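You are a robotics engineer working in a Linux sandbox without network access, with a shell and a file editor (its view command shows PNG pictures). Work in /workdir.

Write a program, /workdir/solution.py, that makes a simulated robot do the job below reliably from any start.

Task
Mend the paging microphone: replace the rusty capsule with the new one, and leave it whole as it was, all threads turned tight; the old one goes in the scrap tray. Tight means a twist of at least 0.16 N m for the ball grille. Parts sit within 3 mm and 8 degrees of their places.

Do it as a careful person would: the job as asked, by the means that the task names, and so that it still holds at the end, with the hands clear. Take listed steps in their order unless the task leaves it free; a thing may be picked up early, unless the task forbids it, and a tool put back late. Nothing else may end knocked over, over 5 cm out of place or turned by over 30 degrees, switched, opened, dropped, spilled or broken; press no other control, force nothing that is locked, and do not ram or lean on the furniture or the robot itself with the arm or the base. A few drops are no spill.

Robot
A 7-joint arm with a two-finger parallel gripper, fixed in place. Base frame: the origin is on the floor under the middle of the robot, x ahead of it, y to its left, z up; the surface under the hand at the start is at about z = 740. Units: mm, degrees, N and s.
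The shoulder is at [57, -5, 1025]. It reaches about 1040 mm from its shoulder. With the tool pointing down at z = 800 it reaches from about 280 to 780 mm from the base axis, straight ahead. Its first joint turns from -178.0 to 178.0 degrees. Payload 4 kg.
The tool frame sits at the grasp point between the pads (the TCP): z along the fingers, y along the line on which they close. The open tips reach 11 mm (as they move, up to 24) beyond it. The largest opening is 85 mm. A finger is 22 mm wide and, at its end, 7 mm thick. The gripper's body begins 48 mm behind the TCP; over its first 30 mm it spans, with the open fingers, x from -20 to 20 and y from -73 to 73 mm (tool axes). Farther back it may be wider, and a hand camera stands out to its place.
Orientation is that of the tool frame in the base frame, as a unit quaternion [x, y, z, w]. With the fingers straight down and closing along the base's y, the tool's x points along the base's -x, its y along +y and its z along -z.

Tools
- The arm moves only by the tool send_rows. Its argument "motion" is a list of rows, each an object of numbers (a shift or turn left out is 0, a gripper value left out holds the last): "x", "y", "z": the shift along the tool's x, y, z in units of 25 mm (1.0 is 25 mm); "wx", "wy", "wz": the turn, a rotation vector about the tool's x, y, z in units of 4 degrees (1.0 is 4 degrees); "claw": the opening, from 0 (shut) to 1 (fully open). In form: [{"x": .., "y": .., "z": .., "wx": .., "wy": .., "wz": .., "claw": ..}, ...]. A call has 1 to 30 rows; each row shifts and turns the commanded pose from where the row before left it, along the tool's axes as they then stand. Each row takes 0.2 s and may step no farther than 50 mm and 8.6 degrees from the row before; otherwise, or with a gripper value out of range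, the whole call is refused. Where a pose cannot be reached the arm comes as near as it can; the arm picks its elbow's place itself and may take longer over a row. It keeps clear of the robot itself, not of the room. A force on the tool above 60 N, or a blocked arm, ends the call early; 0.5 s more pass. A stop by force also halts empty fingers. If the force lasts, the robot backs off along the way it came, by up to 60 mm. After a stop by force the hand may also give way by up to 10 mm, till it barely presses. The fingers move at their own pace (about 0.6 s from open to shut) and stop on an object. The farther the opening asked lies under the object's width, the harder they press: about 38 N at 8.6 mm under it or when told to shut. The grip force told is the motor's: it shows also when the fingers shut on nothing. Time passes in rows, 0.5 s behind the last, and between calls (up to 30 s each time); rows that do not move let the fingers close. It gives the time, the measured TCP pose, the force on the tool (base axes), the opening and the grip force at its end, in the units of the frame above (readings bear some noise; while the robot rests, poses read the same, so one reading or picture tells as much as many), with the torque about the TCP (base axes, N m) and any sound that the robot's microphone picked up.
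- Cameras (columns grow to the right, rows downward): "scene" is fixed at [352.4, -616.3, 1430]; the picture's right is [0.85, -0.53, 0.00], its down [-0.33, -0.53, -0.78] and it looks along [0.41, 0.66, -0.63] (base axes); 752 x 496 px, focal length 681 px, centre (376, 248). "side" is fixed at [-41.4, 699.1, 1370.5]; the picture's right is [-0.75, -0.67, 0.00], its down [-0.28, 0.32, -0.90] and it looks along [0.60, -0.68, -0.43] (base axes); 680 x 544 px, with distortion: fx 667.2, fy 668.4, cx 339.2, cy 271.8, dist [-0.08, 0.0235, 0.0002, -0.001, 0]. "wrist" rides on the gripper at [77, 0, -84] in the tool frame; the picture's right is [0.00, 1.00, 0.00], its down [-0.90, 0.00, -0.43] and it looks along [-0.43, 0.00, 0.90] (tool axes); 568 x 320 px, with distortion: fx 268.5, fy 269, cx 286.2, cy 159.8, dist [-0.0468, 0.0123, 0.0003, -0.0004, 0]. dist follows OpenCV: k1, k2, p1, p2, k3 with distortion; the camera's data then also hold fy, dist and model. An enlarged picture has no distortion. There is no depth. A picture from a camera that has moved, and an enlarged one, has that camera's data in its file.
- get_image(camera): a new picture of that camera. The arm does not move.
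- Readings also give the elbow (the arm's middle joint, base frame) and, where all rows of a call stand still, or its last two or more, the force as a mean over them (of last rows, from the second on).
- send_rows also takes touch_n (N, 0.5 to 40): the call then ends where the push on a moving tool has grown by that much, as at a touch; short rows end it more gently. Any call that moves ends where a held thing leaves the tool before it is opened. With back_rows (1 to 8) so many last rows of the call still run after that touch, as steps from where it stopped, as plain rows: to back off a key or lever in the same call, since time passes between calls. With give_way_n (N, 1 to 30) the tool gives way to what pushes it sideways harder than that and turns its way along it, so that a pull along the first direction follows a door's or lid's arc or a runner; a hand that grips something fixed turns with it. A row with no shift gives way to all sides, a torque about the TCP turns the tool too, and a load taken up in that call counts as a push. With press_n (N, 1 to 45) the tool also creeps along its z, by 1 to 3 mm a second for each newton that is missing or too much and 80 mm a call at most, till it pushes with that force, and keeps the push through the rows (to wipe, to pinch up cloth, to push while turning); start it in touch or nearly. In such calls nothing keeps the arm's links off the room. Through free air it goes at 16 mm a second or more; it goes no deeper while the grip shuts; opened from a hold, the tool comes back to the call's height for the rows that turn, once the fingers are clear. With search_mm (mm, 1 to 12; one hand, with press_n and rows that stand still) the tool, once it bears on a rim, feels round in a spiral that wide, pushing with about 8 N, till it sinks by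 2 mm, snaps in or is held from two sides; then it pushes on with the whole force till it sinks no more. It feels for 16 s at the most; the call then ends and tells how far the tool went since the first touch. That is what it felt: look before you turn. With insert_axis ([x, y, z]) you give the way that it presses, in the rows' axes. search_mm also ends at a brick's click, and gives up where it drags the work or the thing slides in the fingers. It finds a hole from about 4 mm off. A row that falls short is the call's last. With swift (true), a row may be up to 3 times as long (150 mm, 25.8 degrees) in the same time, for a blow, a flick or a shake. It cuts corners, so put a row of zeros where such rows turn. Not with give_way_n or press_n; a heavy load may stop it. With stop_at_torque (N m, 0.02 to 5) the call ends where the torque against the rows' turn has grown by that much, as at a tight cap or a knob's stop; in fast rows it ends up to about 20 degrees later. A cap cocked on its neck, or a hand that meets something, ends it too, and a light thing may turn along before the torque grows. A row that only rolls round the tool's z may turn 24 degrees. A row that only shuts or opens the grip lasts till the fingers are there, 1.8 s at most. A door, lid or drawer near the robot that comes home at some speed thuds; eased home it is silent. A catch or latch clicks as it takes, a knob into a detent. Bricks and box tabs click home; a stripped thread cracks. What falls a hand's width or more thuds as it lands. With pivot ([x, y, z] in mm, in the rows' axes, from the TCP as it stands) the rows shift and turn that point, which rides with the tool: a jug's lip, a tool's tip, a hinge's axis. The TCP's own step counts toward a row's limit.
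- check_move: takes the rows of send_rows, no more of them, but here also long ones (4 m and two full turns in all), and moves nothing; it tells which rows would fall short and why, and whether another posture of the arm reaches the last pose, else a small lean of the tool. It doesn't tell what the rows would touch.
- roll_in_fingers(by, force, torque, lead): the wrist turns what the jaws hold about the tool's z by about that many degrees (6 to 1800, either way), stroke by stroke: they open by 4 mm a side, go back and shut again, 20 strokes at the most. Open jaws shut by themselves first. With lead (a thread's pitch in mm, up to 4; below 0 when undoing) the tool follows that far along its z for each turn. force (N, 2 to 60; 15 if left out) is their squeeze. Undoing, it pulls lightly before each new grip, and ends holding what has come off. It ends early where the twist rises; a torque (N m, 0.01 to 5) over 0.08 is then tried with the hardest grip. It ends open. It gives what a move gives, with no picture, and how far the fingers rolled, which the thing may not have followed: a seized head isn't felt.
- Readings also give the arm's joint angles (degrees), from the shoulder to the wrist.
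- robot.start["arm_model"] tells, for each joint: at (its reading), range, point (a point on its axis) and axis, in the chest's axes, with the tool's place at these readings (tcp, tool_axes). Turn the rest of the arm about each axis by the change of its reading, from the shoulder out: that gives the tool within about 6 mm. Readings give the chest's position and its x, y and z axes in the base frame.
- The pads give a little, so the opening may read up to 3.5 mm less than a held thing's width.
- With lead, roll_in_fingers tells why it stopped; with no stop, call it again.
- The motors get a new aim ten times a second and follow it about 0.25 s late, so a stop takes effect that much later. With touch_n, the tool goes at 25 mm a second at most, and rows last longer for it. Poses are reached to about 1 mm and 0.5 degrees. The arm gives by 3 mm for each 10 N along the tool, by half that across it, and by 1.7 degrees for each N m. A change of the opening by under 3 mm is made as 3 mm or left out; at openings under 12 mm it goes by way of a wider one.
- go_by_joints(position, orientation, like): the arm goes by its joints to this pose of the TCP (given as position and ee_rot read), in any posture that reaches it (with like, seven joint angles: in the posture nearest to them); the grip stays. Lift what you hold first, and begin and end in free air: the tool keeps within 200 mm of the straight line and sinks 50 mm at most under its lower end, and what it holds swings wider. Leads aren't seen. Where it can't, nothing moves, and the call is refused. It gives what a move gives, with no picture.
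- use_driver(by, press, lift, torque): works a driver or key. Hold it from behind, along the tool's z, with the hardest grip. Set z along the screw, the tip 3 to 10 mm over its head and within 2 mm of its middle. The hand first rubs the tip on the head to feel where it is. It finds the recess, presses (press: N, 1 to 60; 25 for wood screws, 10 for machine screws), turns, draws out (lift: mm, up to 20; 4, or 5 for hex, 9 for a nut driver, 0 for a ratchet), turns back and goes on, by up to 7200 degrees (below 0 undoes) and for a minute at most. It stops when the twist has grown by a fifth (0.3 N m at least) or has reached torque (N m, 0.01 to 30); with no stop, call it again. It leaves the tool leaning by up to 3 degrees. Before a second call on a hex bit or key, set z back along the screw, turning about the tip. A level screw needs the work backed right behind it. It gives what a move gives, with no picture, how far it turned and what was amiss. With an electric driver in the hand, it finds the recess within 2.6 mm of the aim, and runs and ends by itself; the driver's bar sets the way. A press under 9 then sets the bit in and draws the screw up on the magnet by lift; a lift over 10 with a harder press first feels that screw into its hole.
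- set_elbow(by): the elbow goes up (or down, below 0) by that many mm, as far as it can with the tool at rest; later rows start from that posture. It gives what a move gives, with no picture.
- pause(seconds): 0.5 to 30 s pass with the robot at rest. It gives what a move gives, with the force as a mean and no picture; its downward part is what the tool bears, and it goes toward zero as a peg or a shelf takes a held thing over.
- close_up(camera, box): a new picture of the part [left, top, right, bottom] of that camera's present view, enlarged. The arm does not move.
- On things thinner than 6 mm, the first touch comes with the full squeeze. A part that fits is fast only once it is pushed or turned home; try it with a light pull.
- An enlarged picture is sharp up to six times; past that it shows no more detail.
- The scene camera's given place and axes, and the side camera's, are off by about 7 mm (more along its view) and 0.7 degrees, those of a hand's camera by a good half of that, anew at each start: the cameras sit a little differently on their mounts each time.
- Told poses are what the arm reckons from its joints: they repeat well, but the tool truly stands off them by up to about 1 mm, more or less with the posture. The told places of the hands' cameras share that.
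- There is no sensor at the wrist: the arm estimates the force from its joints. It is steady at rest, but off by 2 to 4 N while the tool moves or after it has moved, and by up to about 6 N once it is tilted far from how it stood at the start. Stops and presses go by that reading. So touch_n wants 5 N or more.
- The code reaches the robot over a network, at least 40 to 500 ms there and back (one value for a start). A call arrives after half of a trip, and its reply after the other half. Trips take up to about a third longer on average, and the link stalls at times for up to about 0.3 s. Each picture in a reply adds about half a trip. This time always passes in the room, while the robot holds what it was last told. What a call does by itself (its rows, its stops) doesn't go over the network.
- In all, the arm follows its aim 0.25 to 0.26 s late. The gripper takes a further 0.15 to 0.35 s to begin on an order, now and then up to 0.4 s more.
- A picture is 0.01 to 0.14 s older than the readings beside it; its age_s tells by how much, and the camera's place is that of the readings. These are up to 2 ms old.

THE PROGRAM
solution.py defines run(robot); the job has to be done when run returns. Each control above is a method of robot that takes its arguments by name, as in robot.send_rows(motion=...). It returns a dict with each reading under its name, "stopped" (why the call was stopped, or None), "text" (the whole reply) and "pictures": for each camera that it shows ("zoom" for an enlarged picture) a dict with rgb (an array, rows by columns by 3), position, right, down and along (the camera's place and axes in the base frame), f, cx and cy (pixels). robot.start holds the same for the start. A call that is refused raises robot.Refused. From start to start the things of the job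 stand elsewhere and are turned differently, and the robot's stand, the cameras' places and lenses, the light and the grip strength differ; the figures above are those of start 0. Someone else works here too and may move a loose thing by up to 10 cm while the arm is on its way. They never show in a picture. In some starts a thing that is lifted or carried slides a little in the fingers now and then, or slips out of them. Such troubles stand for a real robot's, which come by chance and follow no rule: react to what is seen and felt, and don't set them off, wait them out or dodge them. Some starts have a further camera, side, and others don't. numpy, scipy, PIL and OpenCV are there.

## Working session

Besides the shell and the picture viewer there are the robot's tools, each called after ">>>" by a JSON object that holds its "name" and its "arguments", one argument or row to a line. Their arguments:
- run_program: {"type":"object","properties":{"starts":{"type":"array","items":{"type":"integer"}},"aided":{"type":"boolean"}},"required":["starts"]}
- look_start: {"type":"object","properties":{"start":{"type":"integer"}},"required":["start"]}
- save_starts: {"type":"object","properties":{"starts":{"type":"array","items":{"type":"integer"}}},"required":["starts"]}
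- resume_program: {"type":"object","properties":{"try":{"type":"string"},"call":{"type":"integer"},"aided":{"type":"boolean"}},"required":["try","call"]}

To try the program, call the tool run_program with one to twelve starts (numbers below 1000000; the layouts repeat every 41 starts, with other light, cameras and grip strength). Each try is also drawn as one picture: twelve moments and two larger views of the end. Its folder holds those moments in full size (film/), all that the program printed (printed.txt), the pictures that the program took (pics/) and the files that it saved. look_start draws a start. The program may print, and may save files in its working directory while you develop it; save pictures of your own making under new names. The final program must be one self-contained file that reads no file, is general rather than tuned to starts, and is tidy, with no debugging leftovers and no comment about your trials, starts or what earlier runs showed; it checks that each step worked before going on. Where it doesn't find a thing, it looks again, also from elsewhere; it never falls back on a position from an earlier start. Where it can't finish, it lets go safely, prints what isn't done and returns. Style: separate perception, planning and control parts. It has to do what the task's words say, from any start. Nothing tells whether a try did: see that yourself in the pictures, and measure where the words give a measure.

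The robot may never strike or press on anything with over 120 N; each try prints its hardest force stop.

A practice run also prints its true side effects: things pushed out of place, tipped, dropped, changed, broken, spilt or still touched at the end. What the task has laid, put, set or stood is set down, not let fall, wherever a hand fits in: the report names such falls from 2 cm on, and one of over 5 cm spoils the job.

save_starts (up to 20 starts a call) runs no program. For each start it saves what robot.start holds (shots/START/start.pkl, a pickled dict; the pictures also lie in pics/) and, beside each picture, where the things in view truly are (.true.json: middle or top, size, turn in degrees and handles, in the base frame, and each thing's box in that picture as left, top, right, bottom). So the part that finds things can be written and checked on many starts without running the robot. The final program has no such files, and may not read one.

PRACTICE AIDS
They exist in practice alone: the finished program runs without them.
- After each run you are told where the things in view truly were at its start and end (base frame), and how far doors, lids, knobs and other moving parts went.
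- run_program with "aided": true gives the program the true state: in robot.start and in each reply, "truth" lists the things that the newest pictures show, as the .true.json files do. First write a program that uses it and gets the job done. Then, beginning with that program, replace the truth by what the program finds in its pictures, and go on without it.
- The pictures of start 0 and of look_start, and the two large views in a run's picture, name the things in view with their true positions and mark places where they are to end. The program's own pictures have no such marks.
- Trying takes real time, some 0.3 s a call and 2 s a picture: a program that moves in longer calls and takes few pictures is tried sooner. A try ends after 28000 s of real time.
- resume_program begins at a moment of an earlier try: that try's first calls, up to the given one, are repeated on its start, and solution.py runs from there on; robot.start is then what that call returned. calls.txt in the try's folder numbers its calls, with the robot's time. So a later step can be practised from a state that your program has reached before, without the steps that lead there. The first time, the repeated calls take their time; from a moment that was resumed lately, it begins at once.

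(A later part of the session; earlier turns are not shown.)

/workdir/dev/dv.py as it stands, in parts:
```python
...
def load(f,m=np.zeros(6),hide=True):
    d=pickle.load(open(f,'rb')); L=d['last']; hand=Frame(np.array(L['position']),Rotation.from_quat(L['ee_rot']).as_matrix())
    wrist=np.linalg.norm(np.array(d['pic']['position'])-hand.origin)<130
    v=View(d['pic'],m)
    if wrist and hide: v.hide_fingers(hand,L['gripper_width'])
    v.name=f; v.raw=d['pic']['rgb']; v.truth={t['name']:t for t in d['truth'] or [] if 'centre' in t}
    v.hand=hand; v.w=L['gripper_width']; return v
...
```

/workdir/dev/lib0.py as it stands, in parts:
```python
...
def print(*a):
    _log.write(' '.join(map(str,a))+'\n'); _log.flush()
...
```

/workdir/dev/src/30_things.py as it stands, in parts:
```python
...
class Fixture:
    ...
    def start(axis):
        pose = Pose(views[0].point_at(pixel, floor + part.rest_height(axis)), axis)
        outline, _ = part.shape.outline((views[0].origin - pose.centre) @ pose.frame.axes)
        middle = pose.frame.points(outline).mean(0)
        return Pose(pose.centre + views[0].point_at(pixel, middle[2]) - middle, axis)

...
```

View /workdir/start0/pics/000_scene.png

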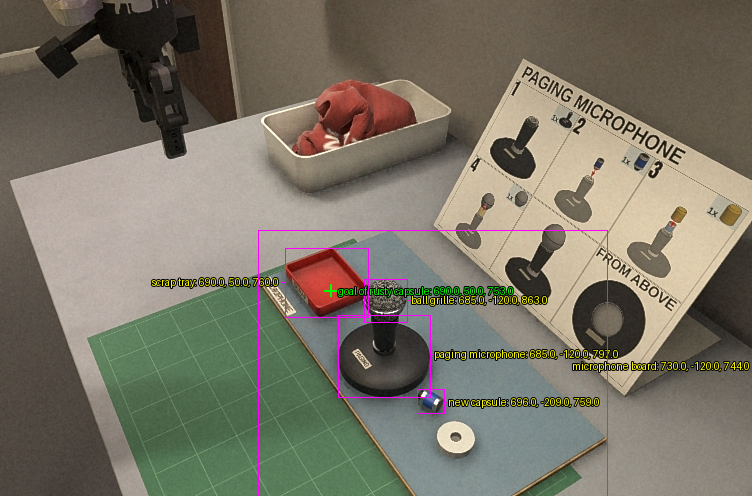

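```bash
cd /workdir; ls runs; ls runs/012_start0 | head -60; cat runs/012_start0/log.txt | cut -c1-220 | head -70; cat dev/kin.py; cat shots/0/pics/*scene*.true.json | python3 -c "import json,sys; [print(t) for t in json.load(sys.stdin)['things']]"
```

```text
003_start0
004_start5
005_start5
006_start5
007_start5
008_start5
009_start1
009_start2
009_start20
009_start26
009_start33
009_start4
010_start5
011_start1
011_start2
011_start5
011_start7
012_start0
012_start13
012_start25
012_start3
012_start30
012_start7
calls.txt
film
film.png
log.txt
p002survey.pkl
p007cal.pkl
p008calz.pkl
p010cal.pkl
p011calz.pkl
p017cal.pkl
p018calz.pkl
p059gpark.pkl
p060gparkz.pkl
p065gpark.pkl
p066gparkz.pkl
p072gpark.pkl
p073gparkz.pkl
p076foam.pkl
p077foamz.pkl
p082foam.pkl
p083foamz.pkl
p085foam.pkl
p086foamz.pkl
p088foam.pkl
p089foamz.pkl
p092foam.pkl
p093foamz.pkl
p097foam.pkl
p098foamz.pkl
p101foam.pkl
p102foamz.pkl
p105foam.pkl
p106foamz.pkl
p111foam.pkl
p112foamz.pkl
p121fhandz.pkl
p131fpark.pkl
p132fparkz.pkl
p136fpark.pkl
p137fparkz.pkl
p143fpark.pkl
p144fparkz.pkl
p150rusty.pkl
p151rustyz.pkl
p161tray.pkl
p167socket.pkl
p168socketz.pkl
p170capw.pkl
p175cap.pkl
p176capz.pkl
p181cap.pkl
p182capz.pkl
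p186cap.pkl
p187capz.pkl
p192capz.pkl
p197capz.pkl
pics
printed.txt
solution.py
  [1] go_by_joints  t 7.6 p [625.1, -119.7, 1040.1] tw1 le20 F [0.4, 0.8, -1.1] Tz 0.06 w 85.1 0.0 q [3, 24, 24, 82, -14, 56, 12] 
  [2] pic wrist 
  [3] n5  t 9.5 p [685.1, -120.0, 935.5] tw-0 le0 F [1.1, 0.4, 0.6] Tz 0.09 w 85.1 0.1 q [-3, 51, 21, 48, -16, 83, 8] 
  [4] n1  t 10.4 p [684.8, -120.4, 934.4] tw-0 le0 F [1.1, 0.1, -0.7] Tz 0.09 w 85.1 0.2 q [-3, 51, 21, 48, -17, 83, 8] 
  [5] n1  t 11.3 p [684.8, -120.4, 934.5] tw-0 le0 F [1.1, 0.0, -0.8] Tz 0.09 w 85.1 0.0 q [-3, 51, 21, 48, -17, 83, 8] 
  [6] n1  t 12.2 p [684.5, -119.3, 935.5] tw-0 le1 F [1.7, 1.5, -0.2] Tz 0.0 w 85.1 0.0 q [-3, 51, 21, 49, -16, 82, 8] 
settle [0.1 0.  0.5] [-0.5  0.7  0.5]
  [7] pic wrist 
  [8] pic wrist [221, 56, 350, 185]
  [9] n16  t 16.6 p [684.9, -119.7, 935.2] tw-120 le0 F [1.6, -0.3, -0.5] Tz -0.07 w 85.1 0.2 q [4, 54, 44, 49, -35, 86, -104] 
settle [-0.1  0.3  0.2] [-0.1  0.3  0.2]
  [10] pic wrist 
  [11] pic wrist [222, 55, 351, 184]
  [12] n30  t 23.8 p [685.6, -119.6, 935.7] tw98 le0 F [1.4, 0.2, -0.1] Tz 0.07 w 85.1 0.1 q [-10, 51, 2, 48, -2, 81, 99] 
  [13] n3  t 25.0 p [685.4, -120.1, 935.4] tw121 le0 F [1.0, 0.3, -0.8] Tz 0.08 w 85.1 0.1 q [-12, 51, -3, 48, 2, 81, 120] 
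  [14] n1  t 25.9 p [685.5, -119.6, 934.9] tw120 le0 F [-0.5, 0.3, -0.6] Tz -0.01 w 85.1 0.0 q [-12, 51, -3, 47, 2, 82, 119] 
  [15] n1  t 26.8 p [684.1, -120.2, 934.6] tw120 le0 F [0.3, -0.5, -0.6] Tz 0.0 w 85.1 0.1 q [-12, 50, -3, 49, 2, 81, 119] 
  [16] n1  t 27.6 p [685.8, -120.0, 936.3] tw120 le1 F [1.1, -0.2, -1.3] Tz -0.07 w 85.1 0.0 q [-12, 51, -2, 47, 2, 82, 119] 
settle [ 0.4 -0.1  0.4] [0.8 0.  1.3]
  [17] pic wrist 
  [18] pic wrist [223, 56, 352, 184]
  [19] n30  t 34.8 p [685.7, -119.9, 908.6] tw-105 le0 F [2.1, -0.1, 0.4] Tz 0.2 w 85.1 0.0 q [4, 55, 42, 52, -34, 82, -88] 
  [20] n6  t 36.8 p [685.8, -120.2, 902.8] tw-150 le0 F [0.8, 0.7, -0.6] Tz 0.16 w 85.1 0.0 q [7, 57, 49, 53, -40, 84, -130] 
  [21] n1  t 37.7 p [684.2, -119.5, 905.4] tw-150 le0 F [0.5, 0.4, 0.2] Tz 0.02 w 85.1 0.2 q [7, 57, 49, 53, -40, 84, -130] 
  [22] n1  t 38.5 p [685.1, -120.1, 904.4] tw-150 le0 F [0.2, 0.5, -0.9] Tz 0.08 w 85.1 0.1 q [7, 57, 49, 53, -40, 84, -130] 
  [23] n1  t 39.5 p [685.2, -120.2, 905.0] tw-150 le0 F [0.4, 0.3, -0.1] Tz -0.03 w 85.1 0.1 q [6, 57, 49, 52, -40, 85, -131] 
settle [ 0.8 -0.2 -2.2] [ 0.2 -0.2  0. ]
  [24] n4  t 40.9 p [685.2, -120.1, 868.5] tw-150 le0 F [1.4, 0.5, 0.0] Tz 0.1 w 85.1 0.0 q [7, 59, 50, 55, -42, 81, -129] 
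after descent [  0.2  -0.1 868.5]
  [25] n1 claw0.0  t 42.7 p [685.1, -119.7, 868.7] tw-150 le0 F [1.84, 1.46, 0.43] Tz 0.03 w 50.8 37.5 q [7, 59, 50, 55, -42, 81, -129] 
  [26] n14 roll-300  t 48.0 p [685.1, -119.4, 869.7] tw150 le0 F [1.4, 2.3, 1.1] Tz 0.06 w 50.8 37.4 q [-30, 65, -60, 53, 51, 83, 126] 
  [27] n4 {'touch_n': 6} t 49.5 p [685.1, -119.4, 869.7] tw150 le0 F [1.0, 1.1, -0.2] Tz 0.1 w 50.8 37.4 q [-30, 65, -59, 53, 51, 83, 126] stopped in row 4: the force on the tool changed by as much as was asked; th
  [28] n1 claw66.0  t 50.8 p [685.2, -119.5, 869.8] tw150 le0 F [1.21, 0.7, 0.51] Tz 0.06 w 66.5 0.1 q [-30, 65, -59, 53, 51, 83, 126] 
  [29] n14 roll300  t 56.0 p [685.4, -119.0, 870.1] tw-150 le0 F [1.6, 0.4, -0.7] Tz 0.01 w 66.5 0.0 q [11, 63, 63, 56, -53, 85, -124] 
  [30] n1  t 56.9 p [684.7, -120.9, 868.6] tw-150 le0 F [1.0, 0.7, 0.0] Tz 0.11 w 66.5 0.0 q [11, 63, 63, 56, -53, 85, -124] 
  [31] n1  t 57.7 p [685.2, -120.0, 868.7] tw-150 le0 F [0.6, -0.3, 0.1] Tz 0.03 w 66.5 0.1 q [11, 63, 63, 56, -53, 85, -124] 
  [32] n1 claw0.0  t 59.7 p [684.6, -120.0, 868.4] tw-150 le0 F [-0.6, 0.17, 0.04] Tz 0.11 w 50.4 36.8 q [11, 63, 62, 57, -53, 84, -124] 
  [33] n14 roll-300  t 65.0 p [684.4, -119.1, 869.2] tw151 le0 F [-0.2, 5.1, -0.6] Tz 0.06 w 50.4 37.9 q [-29, 63, -54, 54, 47, 81, 128] 
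  [34] n4 {'touch_n': 6} t 66.5 p [684.4, -119.2, 869.2] tw151 le0 F [1.5, 3.4, -1.1] Tz 0.12 w 50.4 38.1 q [-29, 63, -54, 54, 46, 81, 128] stopped in row 4: the force on the tool changed by as much as was asked; th
  [35] n1 claw66.0  t 67.8 p [685.4, -119.9, 869.4] tw150 le0 F [0.64, 1.76, -0.64] Tz 0.06 w 66.5 0.1 q [-29, 63, -54, 54, 46, 81, 127] 
  [36] n14 roll300  t 73.1 p [685.3, -120.5, 870.2] tw-150 le0 F [0.2, 1.7, -0.3] Tz 0.12 w 66.5 0.1 q [8, 60, 52, 56, -44, 81, -128] 
  [37] n1  t 74.2 p [685.1, -119.6, 869.4] tw-150 le0 F [1.3, 0.0, -0.4] Tz 0.07 w 66.5 0.0 q [8, 60, 52, 56, -44, 81, -128] 
  [38] n1 claw0.0  t 75.9 p [685.1, -119.7, 869.0] tw-150 le0 F [1.55, -0.14, -0.39] Tz 0.04 w 50.4 37.6 q [8, 60, 52, 56, -44, 81, -128] 
  [39] n14 roll-300  t 81.2 p [685.0, -119.6, 870.1] tw150 le0 F [0.1, 1.0, -2.0] Tz 0.07 w 50.4 37.1 q [-32, 68, -68, 53, 59, 87, 124] 
  [40] n4 {'touch_n': 6} t 82.7 p [685.0, -119.6, 870.1] tw150 le0 F [0.0, 0.8, -2.7] Tz 0.06 w 50.4 37.5 q [-32, 68, -67, 53, 58, 87, 124] stopped in row 4: the force on the tool changed by as much as was asked; th
  [41] n1 claw66.0  t 83.9 p [685.1, -119.7, 870.3] tw150 le0 F [0.27, 0.74, -1.15] Tz 0.04 w 66.5 0.0 q [-32, 68, -67, 53, 58, 87, 124] 
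  [42] n14 roll300  t 89.3 p [685.3, -119.2, 870.3] tw-150 le0 F [1.2, 0.4, 0.1] Tz 0.06 w 66.5 0.0 q [10, 62, 58, 56, -49, 83, -126] 
  [43] n1  t 90.1 p [684.5, -120.6, 871.1] tw-150 le0 F [0.0, -0.8, 0.2] Tz -0.08 w 66.5 0.1 q [10, 61, 58, 56, -49, 83, -126] 
  [44] n1  t 91.0 p [685.0, -119.4, 869.8] tw-150 le0 F [0.5, 0.2, -0.3] Tz 0.01 w 66.5 0.0 q [10, 62, 58, 56, -49, 83, -126] 
  [45] n1  t 91.9 p [685.3, -120.7, 870.5] tw-150 le0 F [0.4, 0.1, -0.5] Tz -0.1 w 66.5 0.2 q [10, 61, 58, 56, -49, 83, -125] 
  [46] n1 claw0.0  t 93.7 p [685.1, -119.8, 870.6] tw-150 le0 F [1.25, 1.54, 0.9] Tz -0.03 w 50.4 37.7 q [10, 61, 58, 56, -49, 83, -125] 
  [47] n14 roll-300  t 99.0 p [685.4, -120.2, 872.2] tw150 le0 F [-0.1, 1.2, -0.4] Tz -0.06 w 50.4 37.4 q [-30, 64, -59, 53, 50, 83, 127] 
  [48] n4 {'touch_n': 6} t 100.5 p [685.4, -121.3, 879.1] tw150 le0 F [1.7, 0.1, -1.1] Tz 0.01 w 50.4 37.8 q [-30, 64, -58, 53, 50, 84, 127] 
  [49] n7 {'give_way_n': 2} t 102.6 p [684.6, -120.5, 933.9] tw150 le0 F [0.2, 1.2, -1.6] Tz -0.05 w 50.4 37.8 q [-29, 60, -59, 47, 48, 90, 129] 
  [50] n20  t 107.3 p [535.1, -50.4, 933.5] tw0 le0 F [1.7, -0.3, -0.4] Tz 0.09 w 50.4 37.6 q [-26, 33, -32, 89, 19, 64, -16] 
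  [51] n7  t 109.3 p [535.0, -49.4, 780.5] tw-0 le0 F [0.6, 0.9, -0.9] Tz 0.22 w 49.9 35.8 q [-22, 45, -25, 99, 27, 42, -23] 
  [52] n7 {'touch_n': 5} t 111.1 p [535.4, -49.8, 769.2] tw-0 le0 F [-0.1, 0.2, -0.2] Tz 0.11 w 49.9 35.7 q [-21, 46, -24, 99, 27, 40, -23] stopped in row 5: the force on the tool changed by as much as was asked; th
  [53] n1 claw85.0  t 112.6 p [535.4, -49.8, 769.2] tw-0 le0 F [0.0, 0.36, -0.86] Tz 0.12 w 85.1 0.0 q [-21, 46, -24, 99, 27, 40, -23] 
  [54] n3  t 113.8 p [534.9, -49.5, 829.4] tw-0 le0 F [1.5, 0.9, -1.2] Tz 0.08 w 85.1 0.1 q [-23, 40, -27, 97, 23, 48, -20] 
  [55] n1  t 114.7 p [535.0, -49.5, 828.9] tw-0 le0 F [1.4, 0.8, -1.1] Tz 0.08 w 85.1 0.0 q [-23, 41, -27, 97, 23, 48, -20] 
  [56] n1  t 115.6 p [535.5, -51.3, 831.2] tw-0 le0 F [0.8, 0.7, -0.9] Tz 0.01 w 85.1 0.0 q [-23, 40, -27, 97, 23, 49, -20] 
  [57] n1  t 116.5 p [534.7, -49.6, 829.6] tw0 le0 F [0.6, 0.0, 0.0] Tz 0.01 w 85.1 0.0 q [-24, 40, -27, 97, 23, 48, -20] 
  [58] n1  t 117.4 p [535.0, -49.4, 830.2] tw-0 le0 F [0.8, 0.9, -0.5] Tz -0.08 w 85.1 0.1 q [-23, 41, -27, 97, 23, 49, -20] 
settle [ 0.   0.5 -1.1] [0.  0.6 0.2]
  [59] pic wrist 
  [60] pic wrist [224, 104, 351, 231]
  [61] n16  t 121.8 p [535.1, -50.5, 830.3] tw-120 le0 F [1.2, -0.2, -0.8] Tz 0.05 w 85.1 0.0 q [-3, 37, 5, 98, -4, 46, -116] 
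  [62] n1  t 122.6 p [534.3, -49.6, 828.9] tw-120 le0 F [0.3, 0.4, -0.6] Tz 0.05 w 85.1 0.0 q [-3, 37, 5, 98, -5, 45, -116] 
  [63] n1  t 123.6 p [535.4, -50.1, 831.5] tw-120 le0 F [1.3, -0.4, -0.5] Tz -0.04 w 85.1 0.0 q [-2, 37, 6, 97, -4, 46, -116] 
  [64] n1  t 124.5 p [535.7, -49.7, 829.2] tw-120 le0 F [0.2, 0.5, -0.6] Tz 0.05 w 85.1 0.1 q [-3, 37, 5, 98, -4, 45, -116] 
import numpy as np, pickle
from scipy.spatial.transform import Rotation as Rot
from scipy.optimize import least_squares
class Kin:
    def __init__(s,start):
        m=start['arm_model']; A=np.array(start['chest axes']).T; o=np.array(start['chest position'])
        s.q0=np.array(m['at']); s.pt=np.array(m['point'])@A.T+o; s.ax=np.array(m['axis'])@A.T; s.ax/=np.linalg.norm(s.ax,axis=1)[:,None]
        s.tcp=A@np.array(m['tcp'])+o; s.R=A@np.array(m['tool_axes']).T; s.rng=np.array(m['range'])
    def fk(s,q):
        R=np.eye(3); t=np.zeros(3); P=[]; Ax=[]
        Rs=Rot.from_rotvec(s.ax*np.radians(np.array(q)-s.q0)[:,None]).as_matrix()
        for i in range(7):
            P.append(R@s.pt[i]+t); Ax.append(R@s.ax[i])
            t=t+R@(s.pt[i]-Rs[i]@s.pt[i]); R=R@Rs[i]
        return R@s.tcp+t, R@s.R, np.array(P), np.array(Ax)
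    def ik(s,p,R,like,w=0.02):
        def res(q):
            a,B,_,_=s.fk(q)
            return np.r_[a-p, 300*Rot.from_matrix(B@R.T).as_rotvec(), w*(q-like)]
        r=least_squares(res,np.clip(like,s.rng[:,0]+6,s.rng[:,1]-6),bounds=(s.rng[:,0]+5,s.rng[:,1]-5))
        return r.x, np.linalg.norm(r.fun[:6])
if __name__=='__main__':
    k=Kin(pickle.load(open('shots/0/start.pkl','rb')))
    np.set_printoptions(precision=0,suppress=True,linewidth=200)
    print(k.fk([0,30,0,70,0,80,0])[:2])
    for mic in [(535,-70),(535,-220),(585,-270),(635,-120),(735,-70),(685,-220)]:
        print(mic)
        for hd in (-90,-75,-60,-45,-30,0,20,40):
            z=np.array([np.cos(np.radians(hd)),np.sin(np.radians(hd)),0]); x=np.array([0,0,1.]); R=np.c_[x,np.cross(z,x),z]
            p=np.r_[mic,863]-15*z
            best=None
            for j5 in (-90,90,0):
              for j6 in (-70,70):
                w=p-310*z
                like=np.array([np.degrees(np.arctan2(w[1],w[0])),60,0,100,j5,j6,0])
                q,e=k.ik(p,R,like)
                if e<1: 
                    c=np.abs(q[2])+0.3*abs(q[6])+0.3*abs(q[4])
                    if best is None or c<best[0]: best=(c,q)
            if best: print('  ',hd,best[1],'elbow',k.fk(best[1])[2][3])
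{'name': 'new capsule', 'centre': [696.0, -209.0, 759.0], 'size': [20.0, 20.0, 31.0], 'yaw': 106.0, 'tilt': 90, 'foot_top_z': [749.0, 769.0], 'box': [417, 389, 444, 413]}
{'name': 'ball grille', 'centre': [685.0, -120.0, 863.0], 'size': [52.0, 52.0, 48.0], 'yaw': -90.0, 'tilt': 0, 'foot_top_z': [839.0, 888.0], 'box': [364, 279, 407, 322]}
{'name': 'scrap tray', 'top': [690.0, 50.0, 753.0], 'size': [104.0, 79.0], 'yaw': -90.0}
{'name': 'scrap tray', 'centre': [690.0, 50.0, 760.0], 'size': [110.0, 85.0, 22.0], 'yaw': -90.0, 'tilt': 0, 'foot_top_z': [749.0, 771.0], 'box': [285, 248, 368, 317]}
{'name': 'paging microphone', 'centre': [685.0, -120.0, 797.0], 'size': [120.0, 120.0, 97.0], 'yaw': -90.0, 'tilt': 0, 'foot_top_z': [749.0, 846.0], 'box': [338, 315, 430, 397]}
{'name': 'microphone board', 'centre': [730.0, -120.0, 744.0], 'size': [480.0, 240.0, 9.0], 'yaw': -90.0, 'tilt': 0, 'foot_top_z': [740.0, 749.0], 'box': [258, 230, 607, 496]}
```

```bash
cd /workdir; cat dev/e8.py | cut -c1-200 | tail -40; tail -62 runs/011_start1/log.txt | cut -c1-170
```

```text
def run(robot):
    a=Arm(robot); g=a.at('grille'); az=azim(g); m=np.r_[g[:2],0]; key=tuple(g[:2].astype(int))
    heard=lambda r:[l for l in r['text'].split('\n') if 'heard' in l or 'stopped' in l]
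    def turns(n,d,tag):
        for i in range(n):
            r=robot.send_rows(motion=[{'wz':d/4},{},{},{}]); a.last=r; a.cR=a.cR*Rot.from_rotvec([0,0,d],degrees=True); a.zoom('w','wrist',m+[0,0,800],70)
            log(tag,round((a.R*down(0).inv()).as_rotvec(degrees=True)[2],1),'Tz',r['ft_torque'][2],'grille',a.thing('grille')['yaw'],'mic',a.thing('paging') and a.thing('paging')['yaw'],r['gripper_wid
    def steps(n,dz,tag):
        for i in range(n):
            a.cp=a.cp+[0,0,dz]; r=robot.send_rows(motion=[{'z':-dz/25},{},{},{}]); a.last=r
            log(tag,round(a.cp[2],1),r['position'][2],(r['mean force'] if 'mean force' in r else r['force'])[2],r['gripper_width'],heard(r))
    a.do('go_by_joints',position=list(m+[-80,0,1000]),orientation=list(down(az).as_quat()),like=[az,30,0,70,0,80,0])
    a.move(m+[0,0,935]); a.move(m+[0,0,868])
    if key==(585,-70):
        a.grip(0); turns(30,3,'tighten')
    elif key==(635,-220):
        a.grip(0); turns(14,-3,'loosen'); a.roll(-60); turns(3,3,'free'); a.grip(66)
        r=a.do('roll_in_fingers',by=720,force=30,lead=1.0,torque=0.22); log(r['text'][-300:]); a.pic('w'); a.show('grille'); a.show('paging'); a.sync()
        a.grip(0); turns(8,2,'more'); turns(14,-3,'loosen')
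    else:
        a.roll(150)
        for k in range(4):
            a.grip(0); a.roll(-300)
            if k<3: a.grip(66); a.move(m+[0,0,868+0.8*(k+1)]); a.roll(300)
        a.move(m+[0,0,925],step=8,give_way_n=2); a.move(m+[-150,70,925],down(az)); a.move(m+[-150,70,785]);  a.move(m+[-150,70,760],step=5,touch_n=5); a.grip(85); a.sync()
        a.move(m+[-150,70,925]); a.move(m+[0,0,925],claw=50); a.move(m+[0,0,875]); a.grip(24 if key==(685,-120) else 25.5)
        steps(7,1,'fpull'); a.zoom('f1','side',m+[0,0,860],40); a.show('foam'); a.show('rusty')
        a.move(m+[0,0,915],step=5); a.pic('w'); a.show('foam'); a.show('rusty'); a.move(m+[0,0,884],step=4); steps(11,-1.5,'fpush'); a.pic('w'); a.show('foam')
        a.move(a.p); a.grip(50); a.sync(); a.move(m+[0,0,910]); a.grip(0); a.move(m+[0,0,890],step=3,touch_n=5); steps(7,-2.5,'ftop'); a.move(m+[0,0,910],claw=50); a.pic('w'); a.show('foam')
        a.move(m+[0,0,875]); a.grip(25.5); steps(7,1,'fpull'); a.move(m+[0,0,915],step=5); a.pic('w'); a.show('foam'); a.show('rusty')
        a.move(m+[-150,-50,915]); a.move(m+[-150,-50,771]); a.grip(50); a.move(m+[-150,-50,915]); a.move(m+[0,0,915]); a.move(m+[0,0,876]); a.grip(0)
        steps(7,1,'cpull'); a.move(m+[0,0,876],step=1); steps(10,-2.5,'cpush'); a.move(a.p); steps(7,1,'cpull')
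go_by_joints {} t 8.8 p [505.2, -70.2, 1000.2] F [0.9, -0.3, -0.1] T [0.04, 0.26, 0.12] w 85.2 0.0 q [-19, 22, -14, 88, 5, 70, -3] 
send_rows {} t 10.5 p [585.1, -70.5, 934.5] F [0.3, 0.1, 0.7] T [-0.3, -0.02, 0.15] w 85.2 0.1 q [-15, 36, -12, 78, 8, 67, -6] 
send_rows {} t 11.9 p [585.4, -70.5, 867.6] F [0.4, -0.5, 1.3] T [-0.18, 0.19, 0.12] w 85.2 0.2 q [-14, 40, -11, 83, 9, 57, -6] 
send_rows {} t 14.3 p [585.3, -69.8, 868.0] F [2.4, 0.7, 1.0] T [-0.16, 0.04, 0.17] w 51.2 38.7 q [-14, 40, -11, 84, 8, 57, -6] 
tighten -10.0 Tz 0.22 grille -90.0 mic -90.0 50.8 []
tighten -13.3 Tz 0.24 grille -90.0 mic -90.0 50.1 []
tighten -15.6 Tz 0.31 grille -90.0 mic -90.0 50.1 []
tighten -18.2 Tz 0.52 grille -91.0 mic -91.0 50.4 []
tighten -21.3 Tz 0.62 grille -93.0 mic -93.0 50.4 []
tighten -24.3 Tz 0.46 grille -95.0 mic -95.0 50.8 []
tighten -27.1 Tz 0.66 grille -96.0 mic -96.0 50.8 []
tighten -30.2 Tz 0.65 grille -97.0 mic -97.0 51.2 []
tighten -33.5 Tz 0.75 grille -97.0 mic -97.0 51.6 []
tighten -36.6 Tz 0.49 grille -98.0 mic -97.0 51.6 []
tighten -39.7 Tz 0.32 grille -98.0 mic -98.0 51.6 []
tighten -43.0 Tz 0.44 grille -98.0 mic -98.0 51.2 []
tighten -46.1 Tz 0.1 grille -98.0 mic -98.0 51.2 []
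tighten -49.3 Tz -0.11 grille -98.0 mic -98.0 50.4 []
tighten -51.8 Tz 0.29 grille -98.0 mic -98.0 50.1 []
tighten -54.7 Tz 0.58 grille -99.0 mic -99.0 50.1 []
tighten -57.4 Tz 0.5 grille -101.0 mic -101.0 50.1 []
tighten -60.7 Tz 0.55 grille -104.0 mic -104.0 50.4 []
tighten -63.6 Tz 0.4 grille -106.0 mic -106.0 50.4 []
tighten -66.7 Tz 0.34 grille -109.0 mic -109.0 50.4 []
tighten -69.6 Tz 0.42 grille -112.0 mic -112.0 50.4 []
tighten -72.8 Tz 0.41 grille -115.0 mic -115.0 50.4 []
tighten -75.5 Tz 0.45 grille -118.0 mic -117.0 50.4 []
tighten -78.9 Tz 0.34 grille -121.0 mic -121.0 50.4 []
tighten -81.7 Tz 0.56 grille -123.0 mic -123.0 50.4 []
tighten -84.7 Tz 0.64 grille -126.0 mic -126.0 50.4 []
tighten -87.2 Tz 0.69 grille -128.0 mic -128.0 50.8 []
tighten -90.5 Tz 0.64 grille -131.0 mic -131.0 50.8 []
tighten -93.4 Tz 0.65 grille -134.0 mic -134.0 50.8 []
tighten -96.5 Tz 0.51 grille -136.0 mic -136.0 50.8 []
```

```bash
cd /workdir; for d in runs/008_start5 runs/010_start5; do echo == $d; tail -45 $d/log.txt | cut -c1-200; done; python3 -c "
import pickle;d=pickle.load(open('shots/0/start.pkl','rb'));print(d['arm_model']['range'],d.keys())"
```

```text
== runs/008_start5
send_rows {} t 227.6 p [549.4, -169.7, 770.4] rv [-0.2  0.2 -0.1] F [0.5, 0.3, -0.1] T [0.07, 0.02, 0.06] w 50.0 0.1 
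send_rows {} t 228.9 p [549.3, -169.7, 770.8] rv [-0.2  0.2 -0.1] F [0.2, 0.4, 0.1] T [0.06, 0.02, 0.06] w 24.8 1.6 
send_rows {} t 230.6 p [549.9, -170.2, 915.0] rv [-0.2  0.1  0. ] F [-0.1, 0.7, -1.5] T [0.15, -0.18, -0.05] w 24.8 2.5 
send_rows {} t 232.3 p [685.0, -120.5, 913.2] rv [-0.2  0.6 -0.1] F [0.3, 0.5, -0.8] T [-0.05, -0.08, 0.05] w 24.8 2.6 
send_rows {} t 233.2 p [686.2, -119.5, 905.8] rv [-0.2  0.3 -0.1] F [-0.1, 0.2, -0.1] T [-0.03, -0.04, 0.11] w 24.8 2.1 
   truth foam liner [687.0, -120.0, 890.0] [27.0, 27.0, 29.0] -90.0 0 [875.0, 904.0]
send_rows {'touch_n': 6} t 236.8 p [684.3, -120.4, 869.5] rv [-0.2  0.2  0. ] F [0.7, 0.6, 1.7] T [0.14, 0.14, 0.04] w 24.8 3.3 stopped in row 14: the held thing left the tool; the commanded pose is n
   truth foam liner [685.0, -121.0, 860.0] [27.0, 27.0, 29.0] -89.0 0 [846.0, 875.0]
send_rows {'press_n': 10} t 238.8 p [684.2, -120.5, 869.4] rv [0. 0. 0.] F [-1.2, 0.4, 10.9] T [0.25, 0.18, 0.07] w 24.8 2.7 
   truth foam liner [685.0, -121.0, 860.0] [27.0, 27.0, 29.0] -89.0 0 [846.0, 875.0]
send_rows {} t 240.8 p [684.6, -120.9, 869.3] rv [0.1 0.1 0. ] F [0.7, 0.5, -0.2] T [0.09, 0.14, 0.08] w 49.6 0.0 
send_rows {} t 242.1 p [685.2, -118.4, 922.9] rv [-0.3  0.3  0. ] F [0.2, 0.8, -1.9] T [0.1, -0.08, 0.12] w 49.6 0.1 
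   truth foam liner [686.0, -122.0, 860.0] [27.0, 27.0, 29.0] -89.0 0 [846.0, 875.0]
send_rows {} t 244.5 p [550.6, -61.8, 929.5] rv [-0.2 -0.5 -0.1] F [0.3, 0.7, -0.8] T [-0.09, -0.14, 0.09] w 85.2 0.0 
send_rows {} t 245.8 p [550.7, -60.4, 839.5] rv [ 0.  -0.1 -0.1] F [0.5, 1.2, -0.2] T [-0.19, -0.01, -0.05] w 85.2 0.1 
send_rows {} t 247.4 p [555.0, -61.5, 780.5] rv [ 0.9 -0.5 -0.5] F [5.4, -1.4, 15.5] T [0.63, 0.21, -0.11] w 84.8 0.0 
send_rows {} t 249.1 p [551.9, -60.9, 772.6] rv [ 0.2 -0.3  0. ] F [0.3, 1.9, -0.9] T [-0.34, -0.1, 0.09] w 0.0 26.6 
send_rows {} t 251.0 p [550.8, -60.5, 930.1] rv [ 0.2 -0.3  0. ] F [0.0, 0.6, -1.3] T [-0.02, -0.03, 0.0] w 0.0 26.6 
send_rows {} t 252.8 p [684.1, -120.0, 928.9] rv [ 0.3 -0.1  0. ] F [0.8, 0.8, -1.1] T [-0.18, -0.04, 0.03] w 0.0 26.3 
send_rows {} t 253.7 p [685.4, -119.8, 912.8] rv [ 0.2 -0.2  0. ] F [0.6, 0.8, -0.3] T [-0.06, -0.05, 0.08] w 0.0 26.4 
   truth ball grille [502.0, -55.0, 764.0] [52.0, 52.0, 48.0] -125.0 142 [726.0, 803.0]
send_rows {'touch_n': 6} t 256.4 p [686.0, -120.3, 897.3] rv [ 0.2 -0.2  0. ] F [-0.9, 0.3, 2.3] T [-0.12, -0.12, -0.05] w 0.0 22.8 stopped in row 8: the force on the tool changed by as much as was as
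   truth ball grille [502.0, -55.0, 764.0] [52.0, 52.0, 48.0] -125.0 142 [726.0, 803.0]
roll_in_fingers {'by': 1800, 'force': 30, 'lead': 1.0, 'torque': 0.22} t 295.8 p [686.3, -121.3, 897.7] rv [   0.     0.3 -160.8] F [1.2, 1.0, 0.5] T [-0.13, 0.11, 0.04] w 0.0 23.1 the grip shut on no
   truth foam liner [682.0, -119.0, 860.0] [27.0, 27.0, 29.0] -138.0 0 [846.0, 875.0]
   truth new capsule [690.0, -270.0, 769.0] [20.0, 20.0, 31.0] -90.0 0 [753.0, 784.0]
   truth ball grille [502.0, -55.0, 764.0] [52.0, 52.0, 48.0] -125.0 142 [726.0, 803.0]
   truth rusty capsule [691.0, 50.0, 768.0] [20.0, 20.0, 31.0] -90.0 0 [753.0, 784.0]
   truth paging microphone [685.0, -120.0, 797.0] [120.0, 120.0, 97.0] -90.0 0 [749.0, 846.0]
t: 295.8
position: [686.3, -121.3, 897.7]
ee_rot: [0.986, 0.167, 0.0, -0.002]
force: [1.2, 1.0, 0.5]
mean force: [1.21, 0.76, 1.57]
ft_torque: [-0.13, 0.11, 0.04]
gripper_width: 0.0
finger_force: 23.1
joint angles: [-27.4, 60.2, -49.6, 50.1, 41.5, 83.6, 10.6]
elbow: [378.0, -173.9, 1238.1]
chest position: [-0.2, 0.0, 1024.7]
chest axes: [[1.0, 0.0, 0.0], [0.0, 1.0, 0.0], [0.0, 0.0, 1.0]]
fingers rolled: 323.0
strokes: 3
stopped: the grip shut on nothing
send_rows {} t 297.7 p [685.1, -119.9, 949.6] rv [   0.     0.3 -160.8] F [0.5, 0.8, -1.1] T [-0.04, -0.01, -0.1] w 84.8 0.1 
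== runs/010_start5
send_rows {} t 315.7 p [683.9, -120.3, 920.3] F [-0.7, 1.7, -1.2] T [-0.05, -0.23, -0.05] w 50.4 0.1 q [-10, 48, 3, 55, -4, 74, 2] 
   truth foam ([569.0, -108.0, 754.0], -69.0, 0, 'in hand', [-123.2, 11.8, 160.3])
send_rows {} t 317.8 p [549.7, -60.9, 921.5] F [-0.9, 0.3, 0.5] T [0.07, -0.17, 0.15] w 85.2 0.0 q [-6, 29, 3, 91, -2, 56, -1] 
send_rows {} t 319.2 p [550.2, -61.0, 856.8] F [-1.0, 0.8, -0.2] T [-0.07, -0.2, 0.07] w 85.2 0.1 q [-6, 35, 2, 96, -3, 47, -1] 
send_rows {} t 320.4 p [551.2, -54.4, 856.8] F [0.3, 2.0, -1.1] T [-0.18, -0.08, 0.09] w 85.2 0.1 q [-5, 35, 3, 96, -3, 47, -2] 
send_rows {} t 321.6 p [551.2, -54.4, 856.9] F [0.2, 1.8, -1.2] T [-0.15, -0.1, 0.09] w 85.2 0.1 q [-5, 35, 3, 96, -3, 47, -2] 
send_rows {} t 323.1 p [550.2, -54.4, 765.2] F [-1.0, 1.0, -0.3] T [-0.13, -0.2, 0.08] w 85.2 0.1 q [-6, 44, 2, 100, -4, 34, -1] 
send_rows {} t 325.0 p [550.0, -54.2, 765.3] F [-0.9, 1.0, -0.3] T [-0.14, -0.19, 0.08] w 50.0 31.2 q [-6, 44, 2, 100, -4, 34, -1] 
send_rows {} t 326.9 p [551.6, -55.0, 921.7] F [0.3, -0.1, -1.3] T [0.1, -0.05, 0.15] w 50.0 31.0 q [-5, 30, 3, 91, -2, 57, -2] 
send_rows {} t 331.4 p [685.1, -121.0, 921.6] F [0.5, 0.6, 0.2] T [0.0, 0.0, 0.0] w 50.0 31.8 q [-21, 55, -30, 48, 24, 83, 138] 
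send_rows {} t 332.4 p [684.0, -120.8, 906.1] F [0.5, 0.7, -0.5] T [0.14, 0.08, 0.03] w 50.0 31.1 q [-22, 55, -30, 50, 24, 80, 138] 
   truth grille ([683.0, -120.0, 905.0], -118.0, 3, 'in hand', [1.3, -0.0, 1.1])
send_rows {'touch_n': 6} t 336.5 p [684.1, -120.4, 871.2] F [-0.4, 1.0, -0.1] T [-0.1, -0.05, 0.11] w 50.0 31.5 q [-22, 57, -29, 53, 25, 76, 137] stopped in row 15: the force on the tool changed by as
   truth grille ([683.0, -120.0, 870.0], -118.0, 2, 'in hand', [1.1, -0.4, 1.2])
send_rows {'press_n': 5, 'stop_at_torque': 0.3} t 345.3 p [686.3, -119.1, 866.1] F [3.6, 2.1, 5.5] T [-0.13, -0.07, -0.03] w 50.0 30.8 q [2, 56, 34, 55, -29, 76, -135] 
   truth grille ([685.0, -120.0, 866.0], -56.0, 0, 'in hand', [1.5, -0.4, 0.1])
   truth paging ([685.0, -120.0, 797.0], -90.0, 0, 'in hand', [1.3, -0.6, 69.1])
send_rows {} t 347.3 p [686.3, -119.1, 866.0] F [0.2, 0.5, 0.6] T [-0.18, -0.03, -0.04] w 66.0 0.0 q [2, 56, 34, 55, -29, 76, -135] 
send_rows {} t 352.8 p [683.6, -120.8, 862.5] F [-0.4, 0.3, -0.1] T [0.03, -0.21, -0.06] w 66.0 0.1 q [-28, 62, -50, 54, 44, 80, 129] 
send_rows {} t 354.7 p [684.4, -119.1, 862.3] F [2.2, 1.7, -0.4] T [0.09, -0.22, -0.05] w 49.6 32.9 q [-28, 62, -50, 54, 44, 80, 128] 
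send_rows {'press_n': 5, 'stop_at_torque': 0.3} t 370.4 p [684.2, -120.2, 860.8] F [-1.2, 3.5, 5.8] T [-0.21, -0.02, 0.02] w 49.6 32.5 q [-4, 54, 17, 56, -14, 72, -142] 
   truth grille ([685.0, -120.0, 865.0], 4.0, 0, 'in hand', [-0.8, -0.1, -4.2])
   truth paging ([685.0, -120.0, 797.0], -90.0, 0, 'in hand', [-1.1, -0.2, 63.8])
send_rows {} t 372.4 p [684.2, -120.2, 860.7] F [-0.1, 1.8, -0.1] T [-0.19, -0.08, 0.03] w 65.6 0.1 q [-4, 54, 17, 56, -14, 72, -142] 
send_rows {} t 378.0 p [684.0, -120.8, 857.7] F [0.2, -0.3, -0.4] T [-0.07, -0.15, 0.04] w 65.6 0.0 q [-30, 64, -55, 54, 48, 81, 127] 
send_rows {} t 380.0 p [684.6, -119.7, 857.5] F [0.5, 2.5, 0.2] T [0.02, -0.46, 0.17] w 49.6 32.8 q [-30, 64, -55, 54, 48, 81, 127] 
send_rows {'press_n': 5, 'stop_at_torque': 0.3} t 388.5 p [684.3, -120.1, 856.1] F [0.7, 2.6, 5.8] T [0.01, 0.1, 0.1] w 49.6 32.2 q [-6, 54, 13, 56, -11, 71, -144] 
   truth grille ([685.0, -120.0, 864.0], 64.0, 0, 'in hand', [-0.7, -0.1, -7.9])
   truth paging ([685.0, -120.0, 797.0], -90.0, 0, 'in hand', [-0.8, -0.3, 59.1])
send_rows {} t 390.5 p [684.2, -120.1, 856.1] F [0.0, 0.4, 0.4] T [0.04, -0.05, 0.09] w 66.8 0.0 q [-6, 54, 13, 56, -11, 71, -144] 
send_rows {} t 396.0 p [684.1, -121.2, 851.7] F [-0.1, 1.8, -0.2] T [-0.1, -0.04, 0.04] w 66.8 0.0 q [-32, 68, -65, 54, 58, 85, 124] 
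send_rows {} t 397.8 p [684.7, -120.0, 852.0] F [1.3, 2.5, 0.3] T [0.08, -0.11, 0.05] w 49.6 32.8 q [-32, 68, -65, 54, 58, 85, 124] 
send_rows {'press_n': 5, 'stop_at_torque': 0.3} t 404.0 p [684.7, -120.2, 846.1] F [2.5, 2.3, 0.3] T [-0.22, 0.03, -0.22] w 52.8 26.8 q [-20, 57, -22, 56, 20, 71, -64] stopped in row 15: the torque gr
   truth grille ([685.0, -121.0, 863.0], -138.0, 0, 'in hand', [0.9, 0.2, -16.9])
   truth paging ([685.0, -121.0, 797.0], -90.0, 0, 'in hand', [0.8, -0.1, 49.1])
send_rows {} t 406.5 p [684.7, -120.2, 846.1] F [1.4, 1.3, 0.5] T [-0.19, 0.04, 0.21] w 52.8 26.9 q [-20, 57, -22, 56, 19, 71, -64] 
   truth grille ([685.0, -121.0, 863.0], -138.0, 0, 'in hand', [0.8, 0.1, -16.9])
   truth paging ([685.0, -121.0, 797.0], -90.0, 0, 'in hand', [0.9, -0.1, 49.1])
send_rows {} t 408.3 p [684.7, -120.2, 846.1] F [2.0, 0.9, 0.4] T [-0.17, 0.15, 0.32] w 52.8 27.1 q [-20, 57, -22, 56, 19, 71, -64] 
   truth grille ([685.0, -121.0, 863.0], -139.0, 0, 'in hand', [0.8, 0.1, -16.9])
   truth paging ([685.0, -121.0, 797.0], -90.0, 0, 'in hand', [0.9, -0.1, 49.1])
send_rows {} t 410.1 p [684.7, -120.2, 846.1] F [1.9, 0.7, 0.5] T [-0.09, 0.18, 0.28] w 52.8 27.0 q [-19, 57, -22, 56, 19, 71, -65] 
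   truth grille ([685.0, -121.0, 863.0], -140.0, 0, 'in hand', [0.8, 0.1, -16.9])
   truth paging ([685.0, -121.0, 797.0], -90.0, 0, 'in hand', [0.9, -0.1, 49.1])
send_rows {} t 411.9 p [684.7, -120.2, 846.1] F [1.6, 1.3, 0.3] T [-0.11, 0.15, -0.02] w 85.2 0.1 q [-19, 57, -21, 56, 19, 71, -66] 
[[-175.0, 175.0], [-126.0, 126.0], [-175.0, 175.0], [2.0, 145.0], [-175.0, 175.0], [-117.0, 117.0], [-175.0, 175.0]] dict_keys(['stopped', 'text', 't', 'position', 'ee_rot', 'force', 'ft_torque', 'gripper_width', 'finger_force', 'joint angles', 'elbow', 'chest position', 'chest axes', 'pictures', 'arm_model'])
```

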